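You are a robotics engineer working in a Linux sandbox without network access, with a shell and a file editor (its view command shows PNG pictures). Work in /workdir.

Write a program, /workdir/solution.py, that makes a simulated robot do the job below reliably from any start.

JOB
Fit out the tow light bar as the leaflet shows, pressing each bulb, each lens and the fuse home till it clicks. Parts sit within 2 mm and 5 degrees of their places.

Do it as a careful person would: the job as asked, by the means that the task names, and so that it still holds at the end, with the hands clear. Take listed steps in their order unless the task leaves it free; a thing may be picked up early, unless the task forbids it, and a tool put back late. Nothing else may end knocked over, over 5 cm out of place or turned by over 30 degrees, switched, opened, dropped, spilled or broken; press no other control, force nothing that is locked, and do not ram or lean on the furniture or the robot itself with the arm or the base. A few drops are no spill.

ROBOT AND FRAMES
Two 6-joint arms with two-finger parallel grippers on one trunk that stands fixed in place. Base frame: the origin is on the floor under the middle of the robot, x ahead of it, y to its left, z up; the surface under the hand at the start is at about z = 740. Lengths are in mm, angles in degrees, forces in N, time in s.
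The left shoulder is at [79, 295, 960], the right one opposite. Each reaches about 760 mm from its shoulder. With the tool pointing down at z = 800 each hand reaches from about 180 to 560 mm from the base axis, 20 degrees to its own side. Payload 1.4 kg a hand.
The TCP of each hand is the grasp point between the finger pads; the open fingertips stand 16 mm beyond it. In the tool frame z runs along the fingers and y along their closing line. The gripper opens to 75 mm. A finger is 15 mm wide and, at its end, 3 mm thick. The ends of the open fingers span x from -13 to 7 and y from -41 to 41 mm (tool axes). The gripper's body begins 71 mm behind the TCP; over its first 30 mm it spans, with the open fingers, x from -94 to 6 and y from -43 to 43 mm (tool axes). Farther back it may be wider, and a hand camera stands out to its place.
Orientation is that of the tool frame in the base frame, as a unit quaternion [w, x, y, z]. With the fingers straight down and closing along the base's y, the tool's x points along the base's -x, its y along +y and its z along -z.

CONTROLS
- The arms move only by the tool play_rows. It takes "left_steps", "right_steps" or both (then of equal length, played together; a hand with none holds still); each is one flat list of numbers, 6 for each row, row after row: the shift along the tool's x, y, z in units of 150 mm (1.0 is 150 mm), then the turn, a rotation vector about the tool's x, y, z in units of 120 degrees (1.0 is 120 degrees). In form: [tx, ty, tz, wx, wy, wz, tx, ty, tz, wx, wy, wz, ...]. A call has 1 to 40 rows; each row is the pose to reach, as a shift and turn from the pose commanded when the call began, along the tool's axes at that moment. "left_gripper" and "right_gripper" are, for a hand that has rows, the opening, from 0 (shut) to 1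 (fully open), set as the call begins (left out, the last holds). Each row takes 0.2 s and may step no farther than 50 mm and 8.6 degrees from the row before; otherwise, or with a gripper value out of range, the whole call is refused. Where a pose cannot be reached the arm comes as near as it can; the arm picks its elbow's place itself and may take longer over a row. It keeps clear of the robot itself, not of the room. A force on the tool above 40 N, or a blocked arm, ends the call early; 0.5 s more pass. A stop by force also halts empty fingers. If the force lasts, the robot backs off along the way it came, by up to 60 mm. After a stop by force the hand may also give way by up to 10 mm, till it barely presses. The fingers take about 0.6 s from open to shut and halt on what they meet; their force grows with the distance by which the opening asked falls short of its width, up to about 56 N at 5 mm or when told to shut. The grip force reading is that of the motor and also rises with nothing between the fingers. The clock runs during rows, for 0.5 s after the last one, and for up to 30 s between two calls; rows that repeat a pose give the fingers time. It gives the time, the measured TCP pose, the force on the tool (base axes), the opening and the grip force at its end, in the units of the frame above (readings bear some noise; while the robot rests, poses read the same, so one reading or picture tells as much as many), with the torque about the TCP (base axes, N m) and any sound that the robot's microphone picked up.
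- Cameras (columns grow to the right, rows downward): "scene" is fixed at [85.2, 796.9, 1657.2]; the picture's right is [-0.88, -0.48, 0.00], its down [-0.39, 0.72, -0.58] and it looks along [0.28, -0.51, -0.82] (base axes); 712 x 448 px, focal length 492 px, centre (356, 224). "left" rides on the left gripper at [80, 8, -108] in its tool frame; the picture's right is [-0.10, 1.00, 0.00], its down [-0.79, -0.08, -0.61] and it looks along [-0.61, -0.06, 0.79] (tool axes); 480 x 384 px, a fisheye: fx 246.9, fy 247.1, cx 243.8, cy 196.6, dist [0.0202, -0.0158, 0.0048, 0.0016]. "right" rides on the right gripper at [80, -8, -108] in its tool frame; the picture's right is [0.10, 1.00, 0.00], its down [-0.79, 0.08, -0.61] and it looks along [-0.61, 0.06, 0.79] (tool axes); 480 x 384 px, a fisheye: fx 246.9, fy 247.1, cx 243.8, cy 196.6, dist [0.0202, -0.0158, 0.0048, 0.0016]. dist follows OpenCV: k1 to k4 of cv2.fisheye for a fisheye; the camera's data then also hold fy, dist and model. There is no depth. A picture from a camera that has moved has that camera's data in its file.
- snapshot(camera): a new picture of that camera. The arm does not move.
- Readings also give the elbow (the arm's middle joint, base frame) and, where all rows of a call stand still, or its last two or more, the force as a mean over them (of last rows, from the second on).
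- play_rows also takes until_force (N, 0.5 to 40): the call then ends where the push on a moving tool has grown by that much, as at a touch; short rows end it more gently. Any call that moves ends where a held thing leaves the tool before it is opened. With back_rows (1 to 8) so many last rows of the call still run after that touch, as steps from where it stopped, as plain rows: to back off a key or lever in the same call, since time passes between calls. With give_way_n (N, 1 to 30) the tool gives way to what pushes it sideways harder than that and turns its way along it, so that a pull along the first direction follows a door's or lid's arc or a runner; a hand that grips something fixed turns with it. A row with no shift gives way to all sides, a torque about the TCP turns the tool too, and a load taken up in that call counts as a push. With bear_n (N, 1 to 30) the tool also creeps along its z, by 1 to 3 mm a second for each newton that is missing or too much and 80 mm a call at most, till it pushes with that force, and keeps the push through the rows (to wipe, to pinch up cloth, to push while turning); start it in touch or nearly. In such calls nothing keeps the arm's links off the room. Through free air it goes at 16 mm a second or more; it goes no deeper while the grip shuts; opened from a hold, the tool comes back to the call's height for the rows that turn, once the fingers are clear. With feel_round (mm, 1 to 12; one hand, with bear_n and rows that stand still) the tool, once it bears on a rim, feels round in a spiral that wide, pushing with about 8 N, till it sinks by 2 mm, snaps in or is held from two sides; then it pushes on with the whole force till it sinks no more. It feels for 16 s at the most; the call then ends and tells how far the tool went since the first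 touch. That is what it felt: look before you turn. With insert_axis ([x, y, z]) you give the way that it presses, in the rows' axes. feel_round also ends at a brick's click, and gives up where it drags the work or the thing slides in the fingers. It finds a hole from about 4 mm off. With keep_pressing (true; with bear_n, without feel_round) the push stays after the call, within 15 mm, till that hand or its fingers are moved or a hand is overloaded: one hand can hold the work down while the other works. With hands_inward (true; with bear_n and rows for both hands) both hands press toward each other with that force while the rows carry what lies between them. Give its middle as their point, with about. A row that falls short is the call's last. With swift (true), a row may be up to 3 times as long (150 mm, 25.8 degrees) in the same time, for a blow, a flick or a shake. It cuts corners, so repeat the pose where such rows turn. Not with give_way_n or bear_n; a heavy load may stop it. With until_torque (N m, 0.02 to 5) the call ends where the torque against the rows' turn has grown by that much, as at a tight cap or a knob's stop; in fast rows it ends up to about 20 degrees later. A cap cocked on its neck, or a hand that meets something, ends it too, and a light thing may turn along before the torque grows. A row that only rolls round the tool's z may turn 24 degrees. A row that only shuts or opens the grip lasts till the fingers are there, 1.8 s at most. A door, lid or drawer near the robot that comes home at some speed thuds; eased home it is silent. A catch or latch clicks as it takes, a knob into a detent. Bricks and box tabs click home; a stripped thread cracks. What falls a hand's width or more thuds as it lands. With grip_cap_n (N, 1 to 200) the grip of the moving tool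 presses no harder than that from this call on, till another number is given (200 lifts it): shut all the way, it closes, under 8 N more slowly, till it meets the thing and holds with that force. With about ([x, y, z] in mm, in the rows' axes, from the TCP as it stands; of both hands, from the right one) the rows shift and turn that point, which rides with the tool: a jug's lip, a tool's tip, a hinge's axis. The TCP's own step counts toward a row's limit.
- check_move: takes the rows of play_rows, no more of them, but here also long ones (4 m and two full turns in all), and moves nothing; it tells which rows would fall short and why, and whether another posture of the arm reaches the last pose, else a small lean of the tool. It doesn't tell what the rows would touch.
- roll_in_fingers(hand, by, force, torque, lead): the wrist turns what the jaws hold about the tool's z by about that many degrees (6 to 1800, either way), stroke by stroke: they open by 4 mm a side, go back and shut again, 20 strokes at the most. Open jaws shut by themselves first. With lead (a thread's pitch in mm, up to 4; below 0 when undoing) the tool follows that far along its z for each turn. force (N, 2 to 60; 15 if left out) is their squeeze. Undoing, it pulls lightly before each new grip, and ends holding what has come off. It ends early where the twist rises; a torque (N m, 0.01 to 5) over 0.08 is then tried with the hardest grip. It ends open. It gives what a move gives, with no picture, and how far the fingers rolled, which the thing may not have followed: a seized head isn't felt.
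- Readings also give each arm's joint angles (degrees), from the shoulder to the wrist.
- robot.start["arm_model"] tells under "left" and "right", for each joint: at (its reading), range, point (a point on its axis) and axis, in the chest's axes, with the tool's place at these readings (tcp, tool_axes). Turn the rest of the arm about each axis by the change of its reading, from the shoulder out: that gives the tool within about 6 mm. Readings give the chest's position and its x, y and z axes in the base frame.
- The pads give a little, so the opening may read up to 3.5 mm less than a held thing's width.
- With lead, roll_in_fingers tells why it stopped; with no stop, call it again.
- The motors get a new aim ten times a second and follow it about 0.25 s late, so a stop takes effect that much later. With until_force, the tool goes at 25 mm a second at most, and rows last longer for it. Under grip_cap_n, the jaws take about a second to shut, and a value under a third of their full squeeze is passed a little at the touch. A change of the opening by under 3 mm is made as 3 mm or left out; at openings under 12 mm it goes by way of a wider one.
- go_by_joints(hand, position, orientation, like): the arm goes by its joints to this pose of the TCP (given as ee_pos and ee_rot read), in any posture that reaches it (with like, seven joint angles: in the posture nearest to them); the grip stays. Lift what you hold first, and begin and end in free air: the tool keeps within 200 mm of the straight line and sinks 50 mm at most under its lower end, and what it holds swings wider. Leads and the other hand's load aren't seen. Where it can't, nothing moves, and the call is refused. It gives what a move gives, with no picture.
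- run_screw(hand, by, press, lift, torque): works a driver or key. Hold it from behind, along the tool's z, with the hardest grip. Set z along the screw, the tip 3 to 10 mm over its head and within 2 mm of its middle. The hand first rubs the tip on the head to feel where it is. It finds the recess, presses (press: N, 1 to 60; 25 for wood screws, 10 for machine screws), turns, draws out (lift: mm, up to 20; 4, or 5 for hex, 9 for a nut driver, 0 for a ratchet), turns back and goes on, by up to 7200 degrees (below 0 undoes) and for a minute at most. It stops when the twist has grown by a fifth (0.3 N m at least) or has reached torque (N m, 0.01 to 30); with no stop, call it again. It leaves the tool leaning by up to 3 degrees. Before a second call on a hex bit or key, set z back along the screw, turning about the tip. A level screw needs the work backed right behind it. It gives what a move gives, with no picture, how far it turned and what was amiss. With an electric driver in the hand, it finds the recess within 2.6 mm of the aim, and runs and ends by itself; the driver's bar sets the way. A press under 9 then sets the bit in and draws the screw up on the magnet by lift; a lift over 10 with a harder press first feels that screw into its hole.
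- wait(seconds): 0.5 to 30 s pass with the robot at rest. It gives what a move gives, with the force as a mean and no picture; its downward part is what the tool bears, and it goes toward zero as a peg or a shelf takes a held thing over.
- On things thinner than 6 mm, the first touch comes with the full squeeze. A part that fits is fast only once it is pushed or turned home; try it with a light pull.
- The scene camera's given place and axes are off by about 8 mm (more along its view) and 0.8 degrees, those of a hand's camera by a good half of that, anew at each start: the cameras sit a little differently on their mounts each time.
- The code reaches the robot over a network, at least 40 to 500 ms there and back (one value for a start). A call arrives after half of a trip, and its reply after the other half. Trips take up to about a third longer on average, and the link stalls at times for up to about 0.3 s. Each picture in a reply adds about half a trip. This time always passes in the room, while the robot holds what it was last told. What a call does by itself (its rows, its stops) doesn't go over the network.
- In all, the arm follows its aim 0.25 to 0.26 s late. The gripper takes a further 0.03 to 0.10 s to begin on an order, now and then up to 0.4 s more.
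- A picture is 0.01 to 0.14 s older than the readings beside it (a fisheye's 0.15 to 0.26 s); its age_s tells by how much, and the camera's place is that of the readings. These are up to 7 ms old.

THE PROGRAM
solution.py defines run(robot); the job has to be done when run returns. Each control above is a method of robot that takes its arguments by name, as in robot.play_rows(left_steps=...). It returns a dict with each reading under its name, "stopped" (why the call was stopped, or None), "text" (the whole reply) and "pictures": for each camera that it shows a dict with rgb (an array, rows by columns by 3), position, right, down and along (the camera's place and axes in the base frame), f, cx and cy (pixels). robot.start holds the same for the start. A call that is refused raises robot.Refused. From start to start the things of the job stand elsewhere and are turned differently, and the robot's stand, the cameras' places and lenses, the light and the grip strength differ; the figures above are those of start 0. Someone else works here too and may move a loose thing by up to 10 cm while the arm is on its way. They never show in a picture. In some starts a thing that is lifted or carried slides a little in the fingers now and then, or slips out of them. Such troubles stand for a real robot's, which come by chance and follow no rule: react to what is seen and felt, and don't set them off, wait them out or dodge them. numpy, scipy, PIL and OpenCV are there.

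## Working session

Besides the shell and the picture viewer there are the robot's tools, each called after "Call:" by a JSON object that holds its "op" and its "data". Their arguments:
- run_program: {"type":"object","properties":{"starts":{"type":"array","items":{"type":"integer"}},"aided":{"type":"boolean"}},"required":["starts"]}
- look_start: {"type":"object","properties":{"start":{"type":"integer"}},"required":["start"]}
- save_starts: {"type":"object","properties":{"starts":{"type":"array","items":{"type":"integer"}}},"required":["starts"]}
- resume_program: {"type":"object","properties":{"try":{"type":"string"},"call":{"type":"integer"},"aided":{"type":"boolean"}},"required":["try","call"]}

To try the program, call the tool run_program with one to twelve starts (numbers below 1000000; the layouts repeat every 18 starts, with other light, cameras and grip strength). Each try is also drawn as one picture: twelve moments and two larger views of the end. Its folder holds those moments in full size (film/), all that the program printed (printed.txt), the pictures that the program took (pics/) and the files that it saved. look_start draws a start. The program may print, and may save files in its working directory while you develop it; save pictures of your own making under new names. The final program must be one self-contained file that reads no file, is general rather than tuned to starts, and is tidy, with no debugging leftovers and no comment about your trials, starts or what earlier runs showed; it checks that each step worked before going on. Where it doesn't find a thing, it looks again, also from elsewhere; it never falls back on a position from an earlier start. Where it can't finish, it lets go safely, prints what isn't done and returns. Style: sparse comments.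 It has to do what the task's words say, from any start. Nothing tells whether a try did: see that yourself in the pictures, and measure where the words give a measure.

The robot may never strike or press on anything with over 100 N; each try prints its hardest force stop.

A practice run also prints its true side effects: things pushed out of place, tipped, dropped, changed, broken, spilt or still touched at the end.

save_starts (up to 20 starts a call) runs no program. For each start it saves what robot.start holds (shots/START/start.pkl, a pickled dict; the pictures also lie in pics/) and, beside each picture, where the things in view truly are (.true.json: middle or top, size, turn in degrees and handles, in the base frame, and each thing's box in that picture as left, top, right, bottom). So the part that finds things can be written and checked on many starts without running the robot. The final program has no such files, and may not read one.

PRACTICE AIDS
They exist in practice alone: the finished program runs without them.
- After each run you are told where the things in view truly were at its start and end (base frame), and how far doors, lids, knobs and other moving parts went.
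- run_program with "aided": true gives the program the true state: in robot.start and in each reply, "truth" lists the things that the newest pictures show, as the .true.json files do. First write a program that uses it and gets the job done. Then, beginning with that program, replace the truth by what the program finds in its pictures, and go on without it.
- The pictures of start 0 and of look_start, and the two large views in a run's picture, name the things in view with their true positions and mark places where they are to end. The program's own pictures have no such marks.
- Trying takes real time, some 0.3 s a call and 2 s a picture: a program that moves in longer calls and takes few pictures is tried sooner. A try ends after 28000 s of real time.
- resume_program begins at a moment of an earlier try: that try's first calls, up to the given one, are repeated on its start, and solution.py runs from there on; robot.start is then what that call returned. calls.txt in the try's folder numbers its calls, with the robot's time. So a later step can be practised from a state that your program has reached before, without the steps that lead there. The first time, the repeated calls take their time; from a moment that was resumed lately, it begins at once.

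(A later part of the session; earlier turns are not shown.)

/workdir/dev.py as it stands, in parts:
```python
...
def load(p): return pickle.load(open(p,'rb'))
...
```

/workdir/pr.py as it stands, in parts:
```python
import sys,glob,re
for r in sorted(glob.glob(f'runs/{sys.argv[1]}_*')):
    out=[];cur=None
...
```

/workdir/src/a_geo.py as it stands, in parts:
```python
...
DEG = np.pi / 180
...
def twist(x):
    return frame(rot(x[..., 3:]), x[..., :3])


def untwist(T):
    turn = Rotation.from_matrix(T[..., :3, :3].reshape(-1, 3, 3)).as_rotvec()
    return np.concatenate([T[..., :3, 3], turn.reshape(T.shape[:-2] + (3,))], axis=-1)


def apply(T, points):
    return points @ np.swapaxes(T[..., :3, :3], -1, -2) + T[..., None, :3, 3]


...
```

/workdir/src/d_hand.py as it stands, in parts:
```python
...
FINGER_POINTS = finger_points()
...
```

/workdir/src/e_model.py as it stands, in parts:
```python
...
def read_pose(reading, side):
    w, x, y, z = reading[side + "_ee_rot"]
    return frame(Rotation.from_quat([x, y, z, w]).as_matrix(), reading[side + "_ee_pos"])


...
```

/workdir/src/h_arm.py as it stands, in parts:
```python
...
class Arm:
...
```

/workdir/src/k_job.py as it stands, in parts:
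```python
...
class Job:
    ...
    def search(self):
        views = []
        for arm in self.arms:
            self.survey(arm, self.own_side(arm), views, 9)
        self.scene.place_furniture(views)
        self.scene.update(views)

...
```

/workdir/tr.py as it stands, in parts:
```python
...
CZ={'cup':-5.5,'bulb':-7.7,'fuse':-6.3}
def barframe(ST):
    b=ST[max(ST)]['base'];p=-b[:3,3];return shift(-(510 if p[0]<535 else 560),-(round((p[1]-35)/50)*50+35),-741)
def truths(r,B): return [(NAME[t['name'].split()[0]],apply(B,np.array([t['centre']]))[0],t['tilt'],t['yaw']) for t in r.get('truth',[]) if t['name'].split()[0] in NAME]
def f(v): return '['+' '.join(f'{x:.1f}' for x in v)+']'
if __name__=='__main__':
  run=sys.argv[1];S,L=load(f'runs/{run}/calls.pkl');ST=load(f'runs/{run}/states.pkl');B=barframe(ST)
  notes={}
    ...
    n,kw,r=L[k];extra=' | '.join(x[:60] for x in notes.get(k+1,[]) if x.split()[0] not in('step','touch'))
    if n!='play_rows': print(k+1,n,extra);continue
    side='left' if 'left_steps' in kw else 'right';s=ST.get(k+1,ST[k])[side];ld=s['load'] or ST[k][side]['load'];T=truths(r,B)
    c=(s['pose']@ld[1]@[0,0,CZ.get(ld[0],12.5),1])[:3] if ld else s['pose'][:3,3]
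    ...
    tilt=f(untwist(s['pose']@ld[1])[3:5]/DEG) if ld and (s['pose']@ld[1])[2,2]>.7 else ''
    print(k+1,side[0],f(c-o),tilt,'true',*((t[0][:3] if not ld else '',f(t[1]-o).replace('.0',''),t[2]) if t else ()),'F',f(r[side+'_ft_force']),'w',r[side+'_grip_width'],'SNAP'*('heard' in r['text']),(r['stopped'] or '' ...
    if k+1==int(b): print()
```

```bash
cd /workdir && cat > an19.py <<'E'
from tr import *
import glob
kindsel=sys.argv[2]
for run in sorted(glob.glob(f'runs/{sys.argv[1]}_*')):
    S,L=load(f'{run}/calls.pkl');ST=load(f'{run}/states.pkl');B=barframe(ST)
    cur=[];last=None
    for k,(n,kw,r) in enumerate(L):
        if n!='play_rows' or 'text' not in r: continue
        side='left' if 'left_steps' in kw else 'right';s=ST.get(k+1,ST[k])[side];ld=s['load'] or ST[k][side]['load']
        ok=False
        if ld and kindsel in ld[0]:
            c=(s['pose']@ld[1]@[0,0,CZ.get(ld[0],12.5),1])[:3]
            TT=truths(r,B)
            T=[t for t in TT if t[0]==ld[0]];t=min(T,key=lambda t:norm(t[1]-c)) if T else None
            if t and abs(t[1][0])<10 and t[1][2]<float(sys.argv[3]):
                ok=True
                o=np.array([0,(-245 if t[1][1]<-215 else round(t[1][1]/85)*85),0])
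                under=[(u[0],u[1]-o,u[2]) for u in TT if u[0] in('cup','bulb') and norm((u[1]-o)[:2])<10]
                cur.append((k+1,t[1]-o,r[side+'_ft_force'],'heard' in r['text'],t[2],c-o,under))
        if not ok and cur:
            P=[c for c in cur if c[2][2]>8]
            if len(P)>1: print(run[9:],cur[0][0],'OK ' if any(c[3] for c in cur) else 'NO ','true',f(np.mean([c[1] for c in P],0)),'tilt %.1f'%np.mean([c[4] for c in P]),'F',f(np.mean([c[2][:2] for c in P],0)),'est',f(P[0][5]),*[f'{u[0]}{f(u[1]).replace(".0","")}{u[2]}' for u in P[-1][6]])
            cur=[]
E
python an19.py 018 lens 80 | sort -k3,3
```

```text
start0 764 NO  true [-1.0 0.0 68.4] tilt 0.9 F [-0.2 -0.1] est [-0.3 0.5 66.7] cup[0 0 47]0 bulb[0 0 65]0
start0 810 NO  true [-0.6 0.0 70.0] tilt 0.2 F [-0.1 -0.2] est [-0.5 0.5 67.6] cup[-1 0 47]0 bulb[0 0 65]0
start11 495 NO  true [-1.0 0.0 70.0] tilt 1.0 F [-3.7 -1.7] est [-3.7 -2.3 67.1] cup[0 0 47]0 bulb[0 0 65]0
start11 546 NO  true [0.0 0.0 69.0] tilt 0.6 F [-0.3 -0.0] est [-2.9 -1.2 67.2] cup[1 0 47]0
start15 584 NO  true [-0.4 0.0 70.0] tilt 0.2 F [0.2 -0.1] est [-0.2 0.3 67.1] cup[0 0 47]0 bulb[0 0 65]0
start15 698 NO  true [0.0 0.0 68.3] tilt 0.0 F [-0.1 0.1] est [-0.5 0.6 67.7] cup[0 0 47]0 bulb[0 0 65]0
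start2 728 NO  true [0.3 0.0 68.0] tilt 0.9 F [-0.6 -0.4] est [-0.5 -0.5 66.0] cup[0 0 47]0 bulb[0 0 65]0
start2 822 NO  true [0.0 0.0 68.2] tilt 0.0 F [-0.6 0.5] est [-0.9 -0.7 66.8] cup[0 0 47]0 bulb[0 0 65]0
start3 521 NO  true [-1.0 -0.6 70.0] tilt 1.6 F [-1.9 -0.7] est [-2.0 -1.4 64.5] cup[-1 0 47]0 bulb[0 0 65]0
start0 735 OK  true [0.2 0.0 68.8] tilt 0.2 F [-0.4 -0.1] est [0.0 0.0 67.3] cup[0 0 47]0 bulb[0 0 65]0
start0 885 OK  true [0.8 0.0 68.2] tilt 1.6 F [-0.3 -0.1] est [-0.1 0.1 67.7] cup[0 0 47]0
start0 917 OK  true [-0.3 0.0 68.3] tilt 1.0 F [-0.5 0.6] est [-1.2 -0.0 65.6] cup[0 1 47]0 bulb[0 0 65]0
start0 947 OK  true [0.0 0.0 68.8] tilt 0.0 F [0.1 -0.1] est [-0.2 2.0 67.0] cup[0 0 47]0 bulb[0 0 65]0
start0 979 OK  true [0.0 0.0 68.2] tilt 0.8 F [-0.8 -0.2] est [-1.0 0.5 64.7] cup[-1 0 47]0 bulb[0 0 65]0
start1 462 OK  true [0.0 0.0 68.8] tilt 0.0 F [0.2 0.4] est [-0.5 0.0 65.3] cup[-1 0 47]0 bulb[0 0 65]0
start1 495 OK  true [0.0 -0.8 68.0] tilt 1.0 F [0.7 0.5] est [0.4 -1.2 68.9] cup[-1 0 47]0 bulb[0 0 65]0
start1 527 OK  true [-0.8 0.0 68.2] tilt 1.5 F [0.3 0.1] est [-0.0 -0.8 66.7] cup[0 0 47]0 bulb[0 0 65]0
start1 560 OK  true [-0.7 0.0 68.3] tilt 0.7 F [0.7 -0.3] est [-2.2 -0.2 64.0] cup[0 0 47]0 bulb[0 0 65]0
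start1 592 OK  true [-0.8 0.0 68.2] tilt 0.5 F [-0.3 0.1] est [-2.2 -0.0 64.6] cup[-1 0 47]0 bulb[0 0 65]0
start11 437 OK  true [0.0 0.0 68.7] tilt 0.0 F [-0.4 -0.2] est [-1.1 -0.4 68.5] cup[0 0 47]0 bulb[0 0 65]0
start11 467 OK  true [0.0 0.0 68.8] tilt 0.0 F [0.0 0.2] est [-1.2 0.3 68.1] cup[0 0 47]0 bulb[0 0 65]0
start15 523 OK  true [-0.5 0.0 68.0] tilt 0.5 F [-0.5 -0.6] est [-1.8 -1.7 65.2] cup[-1 0 47]0 bulb[0 0 65]0
start15 552 OK  true [0.0 0.0 68.0] tilt 0.5 F [0.8 0.6] est [-0.9 0.3 67.1] cup[0 0 47]0 bulb[0 0 65]0
start15 635 OK  true [0.0 0.0 68.3] tilt 0.0 F [0.0 0.0] est [-0.7 -0.2 64.3] cup[0 0 47]0 bulb[0 0 65]0
start15 668 OK  true [-0.3 0.0 68.3] tilt 0.3 F [-0.4 -0.4] est [-0.8 -0.7 67.1] cup[0 0 47]0 bulb[0 0 65]0
start15 758 OK  true [-0.3 0.0 68.0] tilt 0.3 F [0.4 -0.2] est [-1.3 0.3 67.5] cup[0 0 47]0 bulb[0 0 65]0
start2 790 OK  true [0.8 0.0 68.5] tilt 0.5 F [0.1 0.1] est [-0.6 1.2 67.5] cup[0 0 47]0 bulb[0 0 65]0
start2 876 OK  true [0.0 0.0 68.8] tilt 0.0 F [-0.1 -0.4] est [-0.9 -0.1 68.0] cup[0 0 47]0 bulb[0 0 65]0
start2 906 OK  true [0.0 0.0 68.8] tilt 0.0 F [-0.2 -0.9] est [-0.4 -0.6 66.9] cup[1 0 47]0 bulb[0 0 65]0
start2 953 OK  true [0.0 0.0 68.7] tilt 0.0 F [-0.4 0.3] est [-1.1 0.0 68.3] cup[0 0 47]0 bulb[0 0 65]0
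start2 984 OK  true [0.8 0.0 68.6] tilt 0.2 F [-0.5 0.1] est [-0.1 -0.2 67.4] cup[0 0 47]0 bulb[0 0 65]0
start3 590 OK  true [0.0 0.0 68.5] tilt 0.0 F [0.7 -0.5] est [-1.2 1.2 65.6] cup[0 0 47]0 bulb[0 0 65]0
start3 647 OK  true [0.0 0.8 68.8] tilt 0.0 F [0.1 -0.1] est [-0.3 1.3 67.9] cup[1 0 47]0 bulb[0 0 65]0
```

```bash
cd /workdir && python tr.py 018_start0 1004 1023 2>&1 | cut -c1-150; grep -n "fuse\|TROUBLE" runs/018_start15/log.txt | tail -5 | cut -c1-150
```

```text
1004 snapshot bar 41 0.38 [-0.3 -0.7 -0.9] | held 0.77 [0.0 0.0 0.2] [0.1 0.1 -0.1]
1005 r [0.2 -0.1 74.9] [-0.1 -0.2] true  [1 0 77] 0 F [0.4 0.0 0.4] w 28.3   
1006 r [0.1 -0.2 71.0] [-0.1 -0.2] true  [0 -1 73] 0 F [0.2 0.4 1.5] w 28.3   
1007 r [0.2 1.2 67.6] [0.4 0.2] true  [1 1 69] 1 F [-0.9 -0.2 0.2] w 28.3   
1008 r [0.2 0.1 65.3] [-0.0 -0.1] true  [0 0 67] 1 F [-1.6 -0.6 2.0] w 28.3   
1009 r [0.3 -0.3 64.7] [0.1 -0.2] true  [0 0 67] 1 F [-2.7 -0.1 2.6] w 28.3   
1010 r [0.4 -0.5 63.4] [-0.2 -0.4] true  [0 0 66] 1 F [-3.3 -1.6 3.5] w 28.3   
1011 r [0.6 -0.8 59.7] [-0.3 -0.3] true  [0 0 62] 1 F [-4.6 -2.1 5.1] w 28.3   
1012 r [-0.8 0.0 57.7] [-0.3 0.1] true  [0 0 62] 1 F [-0.5 0.1 5.2] w 28.3   
1013 r [-1.5 0.3 55.5] [-0.3 0.5] true  [0 0 60] 1 F [-1.3 -1.2 8.8] w 28.3   
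1014 r [-3.1 0.1 50.7] [-0.4 1.0] true  [0 0 58] 1 F [-1.6 -0.8 11.9] w 28.3   
1015 r [-4.1 0.7 49.3] [-0.5 0.8] true  [0 0 58] 1 F [-2.8 -1.3 16.7] w 28.3   
1016 r [-4.8 -0.2 47.6] [-0.5 1.0] true  [0 0 58] 1 F [-3.7 -1.7 19.9] w 28.3   
1017 r [-7.6 -1.1 41.6] [-1.1 1.9] true  [0 0 58] 1 F [-5.6 -3.0 24.3] w 28.3   
1018 r [-8.7 -1.5 38.8] [-1.1 1.9] true  [0 0 58] 1 F [-8.8 -2.6 29.1] w 28.3   
1019 r [-0.5 0.4 55.6] [0.3 -1.9] true  [0 0 58] 1 F [-1.5 -2.9 2.9] w 28.3  7 (right hand): the arm was blocked TROUBLE right arm: stopped in row 7 (
1020 r [-0.6 0.7 55.4] [0.3 -1.7] true  [0 0 58] 1 F [-3.3 -1.7 4.6] w 28.3   
1021 r [-3.0 1.7 95.0] [0.2 1.2] true  [0 0 97] 4 F [0.3 -0.2 0.1] w 28.3   
1022 r [-9.4 -0.8 78.3] [-1.3 4.7] true  [-8 0 80] 1 F [-0.6 -1.1 1.4] w 28.3   TROUBLE in recovery: right arm: held bac
1023 r [-17.8 -2.3 61.7] [-2.8 8.2] true  [-16 -2 63] 3 F [-0.6 -0.2 1.2] w 28.3   

559:1045 TROUBLE in recovery: right arm: held back
563:1058 MOVE fuse [-237.3 -141.4 4.5] right 6.26 fuse 68.00
581:1087 TROUBLE right arm: stopped in row 7 (right hand): the arm was blocked (hand on something outside); the commanded pose is now the measured one
582:1090 TROUBLE in recovery: right arm: held back
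586:1103 MOVE fuse [-239.0 -141.1 4.5] right 6.31 fuse 68.00
```

```bash
cd /workdir && python an19.py 018 fuse 70 | sort -k3,3 | cut -c1-120; python an19.py 018 bulb 72 | sort -k3,3 | cut -c1-120 | head -24
```

```text
start0 1007 NO  true [0.0 0.0 58.3] tilt 1.0 F [-4.0 -1.8] est [-1.5 0.3 55.5]
start0 1065 NO  true [0.0 0.0 60.2] tilt 1.0 F [-3.1 -1.2] est [-1.8 1.0 56.7]
start0 1111 NO  true [-1.0 1.0 59.0] tilt 1.6 F [-2.5 -1.4] est [-3.0 2.0 53.5]
start0 1155 NO  true [0.0 0.0 60.0] tilt 0.8 F [-4.0 -1.6] est [-3.2 1.5 54.0]
start0 1205 NO  true [0.0 0.0 60.0] tilt 0.2 F [-3.6 -1.2] est [-3.1 1.7 54.0]
start0 1261 NO  true [0.2 0.0 59.5] tilt 1.5 F [-2.8 -1.3] est [-1.8 2.3 56.7]
start0 1311 NO  true [0.0 0.0 59.2] tilt 1.3 F [-2.7 -1.4] est [-3.0 1.9 54.0]
start0 1360 NO  true [0.0 0.0 60.0] tilt 1.0 F [-3.6 -1.6] est [-3.2 1.4 53.8]
start0 1406 NO  true [0.0 0.0 59.0] tilt 0.8 F [-3.6 -1.6] est [-4.2 1.9 53.6]
start0 1450 NO  true [1.0 0.0 58.8] tilt 4.0 F [-3.4 -1.4] est [-1.9 1.6 54.4]
start0 1500 NO  true [0.0 0.0 58.0] tilt 1.2 F [-3.7 -1.5] est [-3.2 1.5 52.6]
start0 1558 NO  true [0.0 0.0 59.2] tilt 0.8 F [-3.0 -1.3] est [-2.9 1.7 54.3]
start0 1605 NO  true [0.0 0.0 59.3] tilt 1.2 F [-3.0 -1.1] est [-1.2 0.9 56.7]
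start1 645 NO  true [0.0 0.0 59.6] tilt 1.6 F [-1.8 0.7] est [-3.1 -0.9 52.3]
start1 713 NO  true [-0.3 0.0 59.0] tilt 1.8 F [-7.3 2.5] est [-1.6 -0.1 53.5]
start1 763 NO  true [0.0 0.0 60.1] tilt 1.1 F [-7.0 2.3] est [-0.9 0.0 55.7]
start15 1032 NO  true [0.0 0.0 58.4] tilt 1.4 F [-4.4 -0.0] est [-2.5 0.8 53.3]
start15 1078 NO  true [0.0 0.0 58.4] tilt 1.4 F [-5.1 -0.1] est [-2.7 0.3 53.5]
start15 796 NO  true [-0.2 0.0 59.0] tilt 1.3 F [-1.7 0.4] est [-2.6 -0.8 55.0]
start15 842 NO  true [0.0 0.0 58.8] tilt 0.8 F [-5.7 0.2] est [-1.0 0.9 56.3]
start15 896 NO  true [0.0 0.0 58.4] tilt 0.8 F [-3.4 -0.2] est [-2.7 1.3 53.7]
start15 939 NO  true [0.3 0.0 58.8] tilt 1.5 F [-3.5 -0.5] est [-0.9 0.4 56.1]
start15 984 NO  true [0.0 0.0 58.4] tilt 1.0 F [-4.3 0.1] est [-2.4 0.2 53.6]
start1 832 OK  true [0.3 0.0 57.7] tilt 2.3 F [-4.5 0.8] est [-0.6 0.6 54.1]
start15 1126 OK  true [0.0 0.0 59.0] tilt 1.0 F [-1.0 -0.3] est [-1.8 0.6 55.9]
start14 324 NO  true [-1.0 1.0 66.0] tilt 3.0 F [0.4 -0.4] est [-1.7 0.5 63.3] cup[0 0 47]0 bulb[-1 1 66]3
start14 386 NO  true [-0.3 0.7 66.0] tilt 1.7 F [-0.3 -0.3] est [-3.1 1.4 61.8] cup[0 0 47]0 bulb[0 0 66]1
start0 212 OK  true [0.0 0.0 65.8] tilt 0.5 F [-1.2 0.9] est [-0.4 -0.4 62.7] cup[-1 0 47]0 bulb[0 0 65]0
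start0 467 OK  true [0.6 0.0 65.8] tilt 1.2 F [-1.4 0.3] est [-1.1 -0.4 62.3] cup[1 0 47]0 bulb[0 0 65]1
start0 523 OK  true [0.5 0.0 65.8] tilt 1.0 F [-1.4 0.8] est [-1.2 0.0 62.4] cup[1 0 47]0 bulb[1 0 65]2
start0 584 OK  true [0.8 0.0 65.8] tilt 1.5 F [-1.6 0.3] est [-1.1 0.2 63.8] cup[0 0 47]0 bulb[0 0 65]0
start0 680 OK  true [0.8 0.0 65.8] tilt 2.5 F [-2.4 0.1] est [1.5 0.7 64.7] cup[0 0 47]0 bulb[0 0 65]1
start1 214 OK  true [0.0 0.0 65.7] tilt 0.7 F [-1.2 0.2] est [-2.6 0.8 62.3] cup[1 0 47]0 bulb[0 0 65]0
start1 245 OK  true [0.0 0.0 65.7] tilt 1.0 F [-0.8 -0.4] est [-0.9 1.1 63.2] cup[0 1 47]0 bulb[0 0 65]1
start1 284 OK  true [0.0 0.0 65.7] tilt 1.0 F [-0.1 -0.3] est [-0.6 2.8 63.8] cup[0 0 47]0 bulb[0 0 65]1
start1 334 OK  true [0.0 0.0 65.8] tilt 1.0 F [-0.5 0.4] est [-3.4 0.5 60.1] cup[0 0 47]0 bulb[0 0 65]1
start1 415 OK  true [0.0 -0.7 65.7] tilt 1.7 F [-0.1 -0.0] est [-2.4 -0.0 62.4] cup[0 0 47]0 bulb[0 0 65]1
start11 223 OK  true [-0.7 0.0 65.7] tilt 2.0 F [-0.1 0.2] est [-2.0 -0.4 63.9] cup[-1 0 47]0 bulb[0 0 65]0
start11 252 OK  true [0.0 0.0 65.7] tilt 1.0 F [-0.7 -0.2] est [-1.9 0.1 63.9] cup[0 1 47]0 bulb[0 0 65]0
start11 295 OK  true [0.5 0.0 65.5] tilt 2.5 F [-2.0 -0.2] est [-0.5 0.0 63.3] cup[0 0 47]0 bulb[0 0 65]1
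start11 332 OK  true [0.2 0.0 65.8] tilt 1.2 F [-0.8 0.8] est [-1.3 -0.7 64.7] cup[1 0 47]0 bulb[0 0 65]1
start11 406 OK  true [0.2 -0.8 65.8] tilt 1.2 F [-1.5 2.2] est [-1.3 -0.4 62.6] cup[0 0 47]0 bulb[0 -1 65]2
start12 262 OK  true [-0.2 -0.2 65.8] tilt 1.5 F [-1.4 0.7] est [-1.8 0.0 63.8] cup[0 0 47]0 bulb[0 0 65]0
start12 343 OK  true [-0.5 0.5 65.5] tilt 2.5 F [-0.3 0.2] est [-3.4 1.0 59.5] cup[0 0 47]0 bulb[0 0 65]0
start12 381 OK  true [0.3 0.0 66.0] tilt 0.7 F [-2.1 -1.8] est [-1.5 -1.3 63.3] cup[0 0 47]0 bulb[1 0 66]1
start14 261 OK  true [-0.2 0.2 65.8] tilt 1.5 F [-0.8 -0.1] est [-1.7 -0.4 63.1] cup[0 1 47]0 bulb[0 0 65]0
start14 292 OK  true [0.0 0.0 65.8] tilt 0.8 F [-0.9 0.7] est [-2.4 -0.3 64.0] cup[0 0 47]0 bulb[0 0 65]1
start15 251 OK  true [0.0 0.0 65.8] tilt 1.6 F [-1.2 1.0] est [-2.1 -0.5 61.9] cup[0 0 47]0 bulb[0 0 65]0
start15 320 OK  true [-0.5 0.0 65.8] tilt 2.0 F [-1.2 0.2] est [-3.0 1.1 63.2] cup[0 0 47]0 bulb[0 0 65]0
```

```bash
cd /workdir && cat > an20.py <<'E'
from tr import *
import glob
rows=[]
for run in sorted(glob.glob(f'runs/018_*')):
    S,L=load(f'{run}/calls.pkl');ST=load(f'{run}/states.pkl')
    for k,(n,kw,r) in enumerate(L):
        if n!='play_rows' or 'text' not in r: continue
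        side='left' if 'left_steps' in kw else 'right';s=ST[k][side]
        st=np.array(kw[side+'_steps']).reshape(-1,6)*Arm.ROW_UNITS
        aims=s['aim']@twist(st)
        blk='blocked' in (r['stopped'] or '')
        prev=[x for x in L[:k] if x[0]=='play_rows' and side+'_ee_pos' in x[2]]
        if not prev: continue
        before=read_pose(prev[-1][2],side)
        if blk:
            import re
            row=int(re.search(r'row (\d+)',r['stopped']).group(1))
            lag=untwist(inv(before)@aims[row-1]);lag0=untwist(inv(before)@s['aim'])
            print(run[9:],k+1,'BLK row',row,'of',len(st),'lag before %.1f mm %.1f deg'%(norm(lag0[:3]),norm(lag0[3:])/DEG),'at row %.1f mm %.1f deg'%(norm(lag[:3]),norm(lag[3:])/DEG),'F before',f(prev[-1][2][side+'_ft_force']),'z lag %.1f'%lag[2])
        else:
            now=read_pose(r,side);lag=untwist(inv(now)@aims[-1])
            rows.append((norm(lag[:3]),norm(lag[3:])/DEG,r[side+'_ft_force'][2],run[9:],k+1,len(st)))
rows.sort(reverse=True)
for x in rows[:8]: print('ok %.1f mm %.1f deg F %.0f'%x[:3],*x[3:])
rows.sort(key=lambda x:-x[1])
for x in rows[:8]: print('ok %.1f mm %.1f deg F %.0f'%x[:3],*x[3:])
E
python an20.py | awk 'NR%2==1 || /start12|start14|start16|start11|start3|ok/' | cut -c1-150
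```

```text
start0 1019 BLK row 7 of 7 lag before 201.0 mm 35.3 deg at row 226.2 mm 39.7 deg F before [-8.8 -2.6 29.1] z lag -48.7
start0 1121 BLK row 7 of 7 lag before 168.9 mm 29.5 deg at row 195.4 mm 33.7 deg F before [-2.8 -0.9 23.6] z lag -24.0
start0 1216 BLK row 7 of 7 lag before 168.7 mm 29.4 deg at row 195.0 mm 33.4 deg F before [-3.4 -0.9 23.5] z lag -23.9
start0 1324 BLK row 7 of 7 lag before 192.3 mm 33.4 deg at row 216.1 mm 37.7 deg F before [-5.2 -2.8 29.0] z lag -31.7
start0 1416 BLK row 7 of 7 lag before 193.4 mm 33.4 deg at row 217.3 mm 37.7 deg F before [-6.5 -3.0 29.1] z lag -32.8
start0 1511 BLK row 7 of 7 lag before 169.5 mm 29.4 deg at row 195.8 mm 33.3 deg F before [-4.4 -1.8 25.2] z lag -24.0
start0 1616 BLK row 7 of 7 lag before 168.3 mm 29.0 deg at row 194.8 mm 33.0 deg F before [-5.7 -1.8 26.7] z lag -21.8
start1 722 BLK row 7 of 7 lag before 163.1 mm 29.8 deg at row 187.6 mm 34.2 deg F before [-12.8 4.3 30.3] z lag -53.2
start11 505 BLK row 6 of 6 lag before 199.8 mm 35.7 deg at row 220.6 mm 39.8 deg F before [-7.7 -4.3 32.6] z lag -43.4
start12 390 BLK row 8 of 8 lag before 202.3 mm 31.2 deg at row 235.1 mm 36.2 deg F before [-3.3 -2.0 19.5] z lag -14.4
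start12 438 BLK row 8 of 8 lag before 201.3 mm 31.3 deg at row 234.2 mm 36.4 deg F before [-0.1 -0.3 18.0] z lag -15.8
start14 329 BLK row 8 of 8 lag before 128.6 mm 21.7 deg at row 161.9 mm 27.4 deg F before [0.7 -0.9 16.4] z lag -58.0
start14 392 BLK row 8 of 8 lag before 158.0 mm 26.6 deg at row 190.8 mm 32.1 deg F before [-0.9 0.2 17.1] z lag -72.4
start15 805 BLK row 7 of 7 lag before 177.8 mm 35.2 deg at row 204.4 mm 39.9 deg F before [-4.8 0.4 22.3] z lag -94.1
start15 905 BLK row 6 of 7 lag before 176.0 mm 33.4 deg at row 201.1 mm 38.3 deg F before [-7.7 -0.7 28.1] z lag -84.5
start15 994 BLK row 7 of 7 lag before 176.0 mm 33.2 deg at row 201.5 mm 38.2 deg F before [-9.8 1.0 28.6] z lag -84.2
start15 1087 BLK row 7 of 7 lag before 175.2 mm 33.0 deg at row 200.3 mm 38.0 deg F before [-9.6 0.6 27.6] z lag -82.7
start16 463 BLK row 8 of 8 lag before 49.6 mm 9.3 deg at row 81.0 mm 14.5 deg F before [3.7 -1.1 1.9] z lag -25.8
start16 507 BLK row 8 of 8 lag before 199.6 mm 31.4 deg at row 233.3 mm 36.5 deg F before [-2.7 1.4 19.2] z lag -49.5
start16 806 BLK row 6 of 6 lag before 40.2 mm 4.9 deg at row 0.0 mm 0.0 deg F before [-3.5 4.1 1.4] z lag -0.0
start3 533 BLK row 6 of 6 lag before 217.4 mm 38.1 deg at row 238.0 mm 42.0 deg F before [-4.3 -3.3 33.4] z lag -38.8
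ok 223.1 mm 33.3 deg F 19 start11 412 9
ok 218.9 mm 34.9 deg F 23 start15 258 8
ok 217.9 mm 32.7 deg F 3 start16 643 6
ok 217.4 mm 38.1 deg F 33 start3 532 6
ok 206.0 mm 33.9 deg F 21 start2 616 8
ok 204.0 mm 37.9 deg F 20 start2 332 8
ok 202.3 mm 31.2 deg F 20 start12 389 8
ok 201.3 mm 31.3 deg F 18 start12 437 8
ok 171.1 mm 128.5 deg F -0 start3 774 20
ok 119.2 mm 110.7 deg F 0 start1 875 20
ok 217.4 mm 38.1 deg F 33 start3 532 6
ok 204.0 mm 37.9 deg F 20 start2 332 8
ok 188.1 mm 36.5 deg F 24 start1 654 7
ok 199.8 mm 35.7 deg F 33 start11 504 6
ok 201.0 mm 35.3 deg F 29 start0 1018 7
ok 177.8 mm 35.2 deg F 22 start15 804 7
```

```bash
cd /workdir && for r in runs/018_* runs/017_* runs/016_*; do echo "== $r"; grep "TROUBLE" $r/log.txt | grep -v "blocked\|recovery\|not click" | cut -c1-150 | awk '{k=$0; sub(/^[0-9]+ /,"",k); if(c[k]++<2) print}' | head -7; done
```

```text
== runs/018_start0
427 TROUBLE bulb 4 does not go in
634 TROUBLE no bulb to be had
== runs/018_start1
358 TROUBLE left arm: stopped in row 5 (left hand): the held thing left the tool; the commanded pose is now the measured one
840 TROUBLE left arm: held back
866 TROUBLE left arm: left hand out of reach, approached as far as the arm can: row 1 (row 1: joint 4 at its end (1 is at the shoulder); short by 43.0
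875 TROUBLE left arm: left hand out of reach, approached as far as the arm can: row 2 (row 2: joint 4 at its end (1 is at the shoulder); short by 9.0 
911 TROUBLE no fuse to be had
952 TROUBLE no fuse to be had
== runs/018_start11
== runs/018_start12
208 TROUBLE the cup is no longer there
== runs/018_start13
213 TROUBLE left arm: held back
269 TROUBLE no cup to be had
310 TROUBLE no cup to be had
351 TROUBLE the cup is no longer there
455 TROUBLE right arm: held back
== runs/018_start14
== runs/018_start15
68 TROUBLE the cup is no longer there
== runs/018_start16
552 TROUBLE left arm: held back
571 TROUBLE the bulb is no longer there
643 TROUBLE left arm: stopped in row 4 (left hand): the force on the tool passed its limit at 44 N (the readings are from after the stop); the command
754 TROUBLE left arm: held back
913 TROUBLE no bulb to be had
959 TROUBLE no bulb to be had
== runs/018_start2
150 TROUBLE lost the cup
569 TROUBLE bulb 4 does not go in
623 TROUBLE the bulb is no longer there
997 TROUBLE no room to take the fuse this way
1049 TROUBLE no fuse to be had
1057 TROUBLE no room to take the fuse this way
1111 TROUBLE no fuse to be had
== runs/018_start3
443 TROUBLE the white lens is no longer there
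695 TROUBLE no red lens to be had
736 TROUBLE no red lens to be had
774 TROUBLE right arm: right hand out of reach, approached as far as the arm can: row 1 (row 1: the arm can't take that pose from this posture; short 
== runs/017_start11
== runs/017_start12
== runs/017_start13
== runs/017_start3
== runs/016_start3
101 TROUBLE the fingers do not get round the cup
231 TROUBLE cup 3 does not go in
370 TROUBLE cup 3 does not go in
741 TROUBLE left arm: left hand out of reach, approached as far as the arm can: row 17 (row 17: the arm would meet the robot's body; short by 6.0 mm a
751 TROUBLE left arm: left hand out of reach, approached as far as the arm can: row 6 (row 6: the arm would meet the robot's body; short by 6.0 mm and
761 TROUBLE left arm: left hand out of reach, approached as far as the arm can: row 7 (row 7: the arm would meet the robot's body; short by 5.0 mm and
```

```bash
cd /workdir && python tr.py 018_start13 198 216 2>&1 | cut -c1-150; python tr.py 018_start1 350 360 2>&1 | cut -c1-150;python tr.py 018_start2 143 152 2>&1 | cut -c1-150
```

```text
198 l [0.8 0.2 81.8] [0.2 -0.0] true  [1 1 83] 0 F [-0.4 -0.2 0.9] w 41.7   
199 snapshot bar 165 0.50 [-0.6 -0.5 -0.6] | held 0.73 [0.1 -0.1 0.1] [0.5 2.3 -0.4]
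200 l [-1.8 0.7 62.5] [-0.1 0.5] true  [-2 1 63] 2 F [0.4 0.1 0.3] w 41.7   
201 l [-0.9 0.5 63.4] [-0.1 0.1] true  [-1 0 63] 2 F [0.5 -0.7 -0.3] w 41.7   
202 l [-0.5 0.3 65.6] [-0.1 0.0] true  [-1 0 66] 3 F [-1.4 0.3 0.1] w 41.7   
203 l [-0.5 0.3 65.7] [-0.1 0.0] true  [-1 0 66] 3 F [0.3 -0.6 -0.4] w 41.7   
204 l [0.1 -0.4 66.4] [0.1 0.0] true  [0 0 67] 3 F [-0.3 0.6 -0.2] w 41.7   
205 l [1.3 -1.6 66.2] [-0.0 -0.6] true  [2 -2 67] 3 F [-0.4 0.0 -0.3] w 41.7   
206 l [1.0 -1.1 62.9] [-0.2 -0.2] true  [1 -2 64] 3 F [0.6 0.4 -0.3] w 41.7   
207 l [0.9 -0.5 62.4] [-0.2 -0.3] true  [0 -2 63] 3 F [-0.2 -0.7 1.6] w 41.7   
208 l [-0.6 0.6 57.2] [0.3 0.2] true  [-1 0 58] 2 F [-0.6 -0.3 -0.4] w 41.7   
209 l [-0.5 0.6 51.2] [0.2 0.0] true  [-1 0 52] 2 F [0.4 0.1 0.0] w 41.7   
210 l [-0.2 0.4 51.4] [-0.1 0.0] true  [-1 0 52] 2 F [0.3 -0.2 0.2] w 41.7   end [-0.2 0.4 42.9]
211 l [-0.1 0.5 50.8] [0.1 -0.2] true  [0 0 47] 0 F [0.2 -0.5 0.2] w 46.1   
212 l [-6.7 3.7 62.1]  true cup [0 0 47] 0 F [5.3 -2.2 -16.9] w 46.1   
213 l [-5.7 4.2 59.0]  true cup [0 0 47] 0 F [0.8 -0.7 -0.1] w 46.2   TROUBLE left arm: held back
214 l [-5.5 4.6 58.7]  true cup [0 0 47] 0 F [-0.6 -0.2 0.3] w 46.2   
215 l [-5.6 4.5 58.7]  true cup [0 0 47] 0 F [-0.4 0.3 -0.3] w 46.1   
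216 l [-5.2 4.4 63.5]  true cup [0 0 47] 0 F [10.8 -5.9 -19.5] w 46.1   

350 l [3.6 -2.7 77.4]  true bul [13 -4 10] 79 F [-1.9 -2.2 0.0] w 35.0   
351 l [2.1 -0.3 48.0]  true bul [13 -4 10] 79 F [1.1 -0.7 0.7] w 35.0   
352 l [2.2 0.0 23.1]  true bul [15 0 10] 79 F [0.5 -0.3 -0.6] w 35.0   
353 l [3.6 -1.2 22.1]  true bul [15 0 10] 79 F [-0.6 -0.9 0.4] w 35.0   
354 l [2.6 0.5 20.7]  true bul [14 -1 10] 79 F [1.2 1.1 0.5] w 35.0   
355 l [3.7 -0.6 19.9]  true bul [14 -1 10] 79 F [-1.3 -0.5 0.6] w 35.0   
356 l [4.5 -0.2 19.0]  true bul [15 -1 10] 79 F [0.4 0.6 1.1] w 35.0   at [1.6 1.1 -1.0]
357 l [11.2 -3.2 10.9]  true  [13 -8 10] 79 F [0.3 2.1 1.1] w 24.6   width 24.60
358 l [8.5 -3.1 36.3]  true  [28 4 10] 79 F [-1.5 -1.7 0.9] w 0.0  5 (left hand): the held thing left  TROUBLE left arm: stopped in row 5 (left
359 l [9.3 -4.0 36.6]  true  [28 4 10] 79 F [-0.4 -0.3 0.0] w 0.0   TROUBLE in recovery: lost the bulb
360 l [2.1 -2.8 44.4]  true bul [28 4 10] 79 F [0.3 -0.2 0.0] w 0.0   

143 l [-318.1 536.6 227.0]  true amb [-236 182 27] 0 F [0.3 0.4 0.7] w 53.7   
144 r [-225.3 -254.8 90.7]  true cup [-225 -252 7] 0 F [1.0 0.3 -0.1] w 74.8   
145 snapshot bar 51 0.65 [-0.1 0.4 0.2] | take [-0.6 0.3 -0.2] 3.56
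146 r [-226.4 -253.2 82.6]  true cup [-225 -252 7] 0 F [0.2 -0.3 -1.1] w 54.8   
147 r [-226.7 -251.9 48.0]  true cup [-254 -304 7] 0 F [-0.7 -0.2 0.1] w 54.8   
148 r [-227.3 -252.4 21.5]  true cup [-254 -304 7] 0 F [0.6 0.4 0.4] w 54.8   
149 r [-227.4 -252.6 20.3]  true cup [-254 -304 7] 0 F [0.9 -0.4 0.1] w 54.8   at [-0.6 0.6 -0.6]
150 r [-227.9 -253.8 19.6]  true cup [-254 -304 7] 0 F [-0.3 0.5 -0.9] w 0.0   width 0.00 | TROUBLE lost the cup
151 r [-227.6 -253.7 19.2]  true cup [-254 -304 7] 0 F [0.0 1.0 0.1] w 0.0   
152 r [-229.3 -255.3 87.3]  true cup [-254 -304 7] 0 F [-0.2 0.2 -0.1] w 0.0   
```

```bash
cd /workdir && cat > an21.py <<'E'
from tr import *
import glob
rows=[]
for run in sorted(glob.glob(f'runs/01[78]_*')):
    try: S,L=load(f'{run}/calls.pkl');ST=load(f'{run}/states.pkl')
    except Exception: continue
    B=barframe(ST)
    for k,(n,kw,r) in enumerate(L):
        if n!='play_rows' or 'text' not in r or k+2 not in ST: continue
        side='left' if 'left_steps' in kw else 'right';s=ST[k][side];s2=ST[k+1][side]
        if s['load'] and not s2['load'] and side+'_gripper' in kw and abs(s['pose'][0,3])<30:
            low=min(apply(p,FINGER_POINTS[:,:3])[:,2].min() for p in (s['pose'],s2['pose']))
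            c=(s['pose']@s['load'][1]@[0,0,CZ.get(s['load'][0],12.5),1])[:3]
            if s['load'][0] in 'cup' or 'lens' in s['load'][0]:
                rows.append((s['load'][0][-4:],low,kw[side+'_gripper']*75-r[side+'_grip_width'],np.arccos(-s['pose'][2,2])/DEG,L[k+1][2].get(side+'_ft_force',[0,0,0])[2],run[5:],k+1))
for kind in('cup','lens'):
  for x in sorted([r for r in rows if r[0]==kind],key=lambda x:x[1])[:12]: print('%s low %.1f short %.1f lean %.0f Fnext %.0f'%x[:5],*x[5:])
E
python an21.py
```

```text
cup low 42.8 short -0.1 lean 40 Fnext -0 018_start12 240
cup low 44.6 short 7.6 lean 34 Fnext -17 018_start13 211
cup low 46.3 short 0.0 lean 54 Fnext 0 018_start0 164
cup low 46.8 short -0.2 lean 33 Fnext 0 018_start0 139
cup low 46.8 short 0.1 lean 16 Fnext -1 018_start2 180
cup low 48.0 short 0.1 lean 1 Fnext -0 018_start16 101
cup low 48.3 short -0.2 lean 16 Fnext 0 018_start1 187
cup low 48.7 short 0.0 lean 1 Fnext -0 018_start1 164
cup low 49.0 short 0.1 lean 38 Fnext -1 018_start11 203
cup low 49.3 short 0.0 lean 57 Fnext 0 018_start0 190
cup low 49.6 short 0.0 lean 12 Fnext -1 018_start0 89
cup low 49.6 short -0.3 lean 17 Fnext 0 018_start3 120
lens low 46.0 short -0.1 lean 9 Fnext 1 018_start15 770
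lens low 46.5 short 0.1 lean 8 Fnext 0 018_start2 884
lens low 46.5 short -0.1 lean 15 Fnext -1 018_start15 643
lens low 47.1 short 0.1 lean 8 Fnext -0 018_start11 475
lens low 47.1 short -0.2 lean 33 Fnext 0 018_start0 988
lens low 47.1 short 0.1 lean 9 Fnext -1 018_start15 559
lens low 47.4 short -0.2 lean 13 Fnext 0 018_start0 895
lens low 47.5 short 0.1 lean 5 Fnext -0 018_start2 962
lens low 47.6 short 0.1 lean 53 Fnext -0 018_start1 601
lens low 47.7 short 0.2 lean 25 Fnext -2 018_start2 915
lens low 48.1 short 0.1 lean 8 Fnext -0 018_start11 445
lens low 48.3 short 0.0 lean 45 Fnext 1 018_start0 925
```

```bash
cd /workdir && sed -i 's/cur.append((k+1,t\[1\]-o,r\[side+._ft_force.\],.heard. in r\[.text.\],t\[2\],c-o,under))/cur.append((k+1,t[1]-o,r[side+"_ft_force"],"heard" in r["text"],t[2],c-o,under,apply(s["pose"],FINGER_POINTS[:,:3])[:,2].min()-c[2]+68.5))/' an19.py && sed -i "s/'est',f(P\[0\]\[5\]),/'low %.1f'%P[0][7],/" an19.py && python an19.py 018 lens 80 | awk '{for(i=1;i<=NF;i++) if($i=="low") print $3,$(i+1),$1,$2,$7}' | sort -k2,2n | column -c 160
```

```text
bash: column: command not found
```

```bash
cd /workdir && python an19.py 018 lens 80 | awk '{for(i=1;i<=NF;i++) if($i=="low") print $3,$(i+1),$7}' | sort -k2,2n | tr '\n' ';'
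```

```text
NO 45.1 70.0];NO 45.9 69.0];NO 45.9 70.0];NO 46.3 70.0];NO 46.3 70.0];NO 47.2 68.3];OK 47.3 68.0];NO 47.5 68.0];OK 47.5 68.6];NO 47.6 68.2];NO 47.7 68.4];OK 47.7 68.8];OK 47.8 68.0];OK 47.8 68.2];OK 47.8 68.8];OK 47.9 68.3];OK 48.6 68.7];OK 49.0 68.2];OK 49.0 68.3];OK 49.1 68.8];OK 49.4 68.3];OK 49.4 68.7];OK 49.7 68.2];OK 50.0 68.5];OK 50.1 68.8];OK 50.2 68.8];OK 50.8 68.5];OK 51.0 68.8];OK 51.2 68.3];OK 51.3 68.8];OK 52.0 68.0];OK 52.2 68.2];OK 53.0 68.0];
```

```bash
cd /workdir && grep -n "MOVE" runs/018_start0/log.txt | sed -n 6,14p | cut -c1-120; awk '$1>=225 && $1<=428 && ($2=="touch"||$2=="held"||$2=="take"||$2=="at"||$2=="bar")' runs/018_start0/log.txt | cut -c1-100 | head -40
```

```text
99:192 MOVE bulb [-294.8 -155.2 12.2] left 1.28 bulb 1 60.00
119:223 MOVE bulb [-75.5 227.3 12.6] left 10.46 [-315.0 -440.0 12.5] 28.00
126:240 MOVE bulb [-73.8 -155.8 12.5] left 13.44 [-235.0 -60.0 12.5] 28.00
133:257 MOVE bulb [-235.0 -60.0 12.5] left 1.10 bulb 4 56.00
258:448 MOVE bulb [-313.6 -0.4 12.3] left 1.28 bulb 4 56.00
278:479 MOVE bulb [-68.2 -77.0 12.6] right 13.63 [-235.0 -60.0 12.5] 44.00
285:497 MOVE bulb [-234.8 -59.2 12.6] left 1.10 bulb 3 56.00
305:534 MOVE bulb [-66.0 43.9 12.4] left 17.02 [-235.0 -60.0 12.5] 28.00
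312:555 MOVE bulb [-234.6 -58.4 12.3] left 1.14 bulb 2 56.00
225 bar 120 0.47 [0.2 0.5 -0.0]
225 take [-1.1 1.0 0.0] 1.88
228 at [0.1 0.4 0.4]
234 bar 0 0.00 [0.0 0.0 0.0]
240 bar 0 0.00 [0.0 0.0 0.0]
242 bar 100 0.47 [0.1 -0.0 0.5]
242 take [0.0 -0.1 -0.0] 2.41
246 at [-0.2 0.2 1.6]
251 bar 115 0.47 [-0.2 -1.8 0.1]
257 bar 130 0.46 [0.2 1.4 0.5]
259 bar 81 0.57 [-0.6 -0.6 -0.2]
259 take [0.0 0.0 0.0] 0.55
266 at [-0.3 0.4 -0.7]
269 held 0.47 [-0.9 -0.1 0.0] [0.1 0.3 -0.2]
273 bar 82 0.37 [-0.0 1.7 -0.4]
273 held 0.37 [-0.2 -0.2 0.1] [0.2 0.8 -0.2]
280 touch [0.0 0.0] [2.6 -0.2 0.2] 4.10
282 held 0.47 [3.7 -0.7 -7.2] [0.9 3.8 -2.0]
295 touch [0.0 0.0] [3.0 0.3 -1.3] 4.90
297 held 0.40 [0.1 0.1 -0.6] [0.0 -0.0 -0.2]
311 touch [0.0 0.0] [2.8 -0.4 -0.6] 4.30
313 held 0.43 [0.3 0.1 -0.5] [0.1 0.1 -0.2]
324 touch [0.0 0.0] [2.5 -0.1 -0.0] 4.60
326 held 0.45 [0.6 -0.1 0.4] [0.1 0.3 -0.2]
339 touch [-0.5 0.0] [2.3 0.9 -1.5] 5.90
341 held 0.45 [-0.1 -0.1 -0.0] [0.0 0.0 0.0]
351 touch [-0.5 0.0] [2.6 -1.0 -0.7] 4.30
353 held 0.46 [-0.2 -0.1 -0.6] [0.1 0.6 -0.2]
362 touch [-0.5 0.0] [2.0 -0.5 -0.5] 5.00
364 held 0.45 [1.4 -0.0 0.4] [0.1 0.0 -0.2]
375 touch [-0.5 0.0] [2.2 -0.3 -2.1] 4.70
377 held 0.43 [-0.3 -0.0 -0.1] [0.0 -0.3 -0.1]
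387 touch [-0.5 0.0] [2.3 0.5 -1.4] 4.40
389 held 0.44 [-1.0 0.2 -0.4] [-0.0 0.0 0.1]
401 touch [-0.5 0.0] [2.1 -0.3 -0.9] 4.20
403 held 0.43 [0.1 0.0 0.2] [-0.1 0.1 0.1]
415 touch [-0.5 0.0] [2.2 -0.5 -0.7] 4.70
417 held 0.45 [0.1 0.0 0.0] [-0.0 0.1 -0.0]
425 touch [-0.5 0.0] [2.5 0.5 -0.6] 4.60
427 held 0.43 [-0.4 0.2 0.6] [0.3 0.1 -0.5]
```

```bash
cd /workdir && python tr.py 018_start0 255 298 2>&1 | cut -c1-130; cat an10.py
```

```text
255 l [-239.7 -58.1 84.4]  true bul [-242 -56 10] 79 F [0.7 0.7 0.2] w 36.8   
256 l [-239.1 -58.1 84.5]  true bul [-242 -56 10] 79 F [-0.4 -0.3 -0.3] w 74.8   
257 snapshot bar 130 0.46 [0.2 1.4 0.5] | MOVE bulb [-235.0 -60.0 12.5] left 1.10 bulb 4 56.00
258 l [-233.7 -60.0 89.2]  true bul [-242 -56 10] 79 F [-1.4 0.4 -0.2] w 74.8   
259 snapshot bar 81 0.57 [-0.6 -0.6 -0.2] | take [0.0 0.0 0.0] 0.55
260 l [-235.4 -61.6 76.5]  true bul [-242 -56 10] 79 F [-0.8 1.5 0.4] w 54.7   
261 l [-233.3 -62.3 47.2]  true bul [-242 -56 10] 79 F [0.2 1.0 0.2] w 34.7   
262 l [-235.6 -59.6 44.0]  true bul [-242 -56 10] 79 F [-0.2 -1.1 -0.4] w 34.7   
263 l [-234.9 -59.7 43.9]  true bul [-242 -56 10] 79 F [-1.2 0.9 -0.1] w 34.7   
264 l [-233.5 -61.5 19.2]  true bul [-242 -56 10] 79 F [-1.0 0.5 0.6] w 34.7   
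265 l [-233.1 -61.9 18.7]  true bul [-242 -56 10] 79 F [1.4 0.3 0.3] w 34.7   
266 l [-234.8 -60.5 16.8]  true bul [-242 -56 10] 79 F [0.5 -0.4 0.4] w 34.7   at [-0.3 0.4 -0.7]
267 l [-238.9 -53.5 11.0]  true  [-242 -55 10] 79 F [1.0 -0.2 -0.3] w 24.2   width 24.20
268 l [-241.1 -52.4 37.9]  true  [-244 -53 37] 80 F [0.0 -0.1 -0.4] w 24.2   
269 snapshot held 0.47 [-0.9 -0.1 0.0] [0.1 0.3 -0.2]
270 l [-238.0 -55.7 81.4]  true  [-241 -56 81] 80 F [-0.2 -0.2 -0.5] w 24.2   
271 l [0.9 -1.1 137.0] [-0.0 -0.1] true  [0 -5 137] 20 F [-1.0 0.0 0.5] w 24.2   
272 l [-1.0 0.9 94.8] [-0.0 0.0] true  [-2 -3 95] 20 F [0.1 0.2 -0.3] w 24.2   
273 snapshot bar 82 0.37 [-0.0 1.7 -0.4] | held 0.37 [-0.2 -0.2 0.1] [0.2 0.8 -0.2]
274 l [0.8 0.4 82.1] [0.1 0.1] true  [0 -1 82] 20 F [0.0 0.8 0.0] w 24.2   
275 l [0.7 0.4 81.2] [0.1 0.1] true  [-1 -1 81] 20 F [0.0 -0.5 -0.1] w 24.2   
276 l [-0.3 0.1 80.8] [0.0 0.0] true  [-1 -2 81] 20 F [0.1 -0.2 0.7] w 24.2   
277 l [-0.2 -0.5 77.5] [-0.1 0.0] true  [-1 -2 78] 20 F [-0.3 -0.4 -0.7] w 24.2   
278 l [1.9 0.2 77.3] [-0.1 -1.0] true  [1 -2 78] 20 F [-1.1 0.2 1.9] w 24.2   
279 l [2.0 -0.7 76.6] [-0.0 -0.9] true  [1 -2 78] 20 F [-3.6 -0.2 3.3] w 24.2   
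280 l [2.3 -0.2 76.8] [0.0 -0.9] true  [1 -2 78] 20 F [-3.5 -0.4 4.1] w 24.2   
281 l [-1.6 0.6 84.7] [0.1 0.3] true  [-3 -2 84] 19 F [0.3 1.2 -0.2] w 24.2   
282 snapshot held 0.47 [3.7 -0.7 -7.2] [0.9 3.8 -2.0]
283 l [0.5 -0.1 86.6] [-0.6 -0.4] true  [8 0 87] 19 F [-0.6 -0.9 -0.1] w 24.2   
284 l [0.6 -0.3 81.9] [0.3 -0.3] true  [8 -1 82] 18 F [-0.3 -0.8 0.3] w 24.2   
285 l [-0.6 -0.2 81.0] [0.1 0.1] true  [7 -1 81] 18 F [0.2 -0.1 0.2] w 24.2   
286 l [1.0 -0.4 78.4] [0.0 -0.4] true  [9 -2 79] 18 F [-0.8 0.2 0.6] w 24.2   
287 l [2.8 -0.0 77.3] [-0.1 -0.8] true  [10 -2 78] 18 F [0.6 -0.1 0.4] w 24.2   
288 l [3.0 -0.4 77.0] [-0.1 -0.9] true  [11 -2 78] 18 F [0.4 0.1 1.1] w 24.2   
289 l [2.8 -0.4 77.0] [-0.2 -0.8] true  [11 -2 78] 18 F [0.3 0.1 1.4] w 24.2   
290 l [2.7 -1.6 76.7] [-0.2 -0.9] true  [11 -2 78] 18 F [0.5 -0.5 1.7] w 24.2   
291 l [2.8 -0.4 76.5] [0.0 -0.8] true  [11 -2 78] 18 F [0.6 0.1 2.2] w 24.2   
292 l [2.8 0.5 76.3] [-0.1 -0.8] true  [11 -2 78] 18 F [0.0 -0.4 3.3] w 24.2   
293 l [2.7 0.3 76.1] [-0.2 -0.9] true  [11 -2 78] 18 F [1.1 -0.2 3.0] w 24.2   
294 l [2.4 -0.4 76.0] [-0.1 -0.9] true  [11 -2 78] 18 F [1.4 -0.3 3.8] w 24.2   
295 l [2.7 0.3 75.3] [-0.1 -0.7] true  [11 -2 78] 18 F [0.8 -0.5 4.9] w 24.2   
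296 l [-3.3 -0.3 82.4] [0.1 0.9] true  [4 -2 82] 17 F [0.3 -0.4 -1.1] w 24.2   
297 snapshot held 0.40 [0.1 0.1 -0.6] [0.0 -0.0 -0.2]
298 l [0.7 -0.2 87.3] [-0.1 -0.8] true  [9 -1 87] 18 F [-0.4 -0.1 0.7] w 24.2   

from dev import *
run=sys.argv[1];S,L=load(f'runs/{run}/calls.pkl');ST=load(f'runs/{run}/states.pkl');K={k.name:k for k in KINDS}
ims=[]
for k in map(int,sys.argv[2:]):
    n,kw,r=L[k-1];side=kw['camera'];a=ST[k][side];kind,P=a['load']
    v=View(r['pictures'][side],a['mount']);im=canvas(v,4)
    u=v.pixels(K[kind].outline(v,P)[:,:3],P);dots(im,u[::2],(0,255,0),4,1.2)
    c=(v.pixels(P[None,:3,3])[0]*4).astype(int);im=im[c[1]-200:c[1]+200,c[0]-200:c[0]+200].copy();cv2.putText(im,str(k),(4,16),0,.6,(0,255,255));ims.append(im)
montage(ims,4,'v/a.png')
```

```bash
cd /workdir && python an10.py 018_start0 269 273 282 297 && python - <<'E'
from dev import *
S,L=load('runs/018_start0/calls.pkl')
a=cv2.imread('v/a.png')
ims=[cv2.resize(L[k-1][2]['pictures']['left']['rgb'][...,::-1],(800,640),interpolation=cv2.INTER_CUBIC) for k in (259,269)]
cv2.imwrite('v/a.png',np.vstack([a,np.hstack(ims)]))
E
```

```text
(no output)
```

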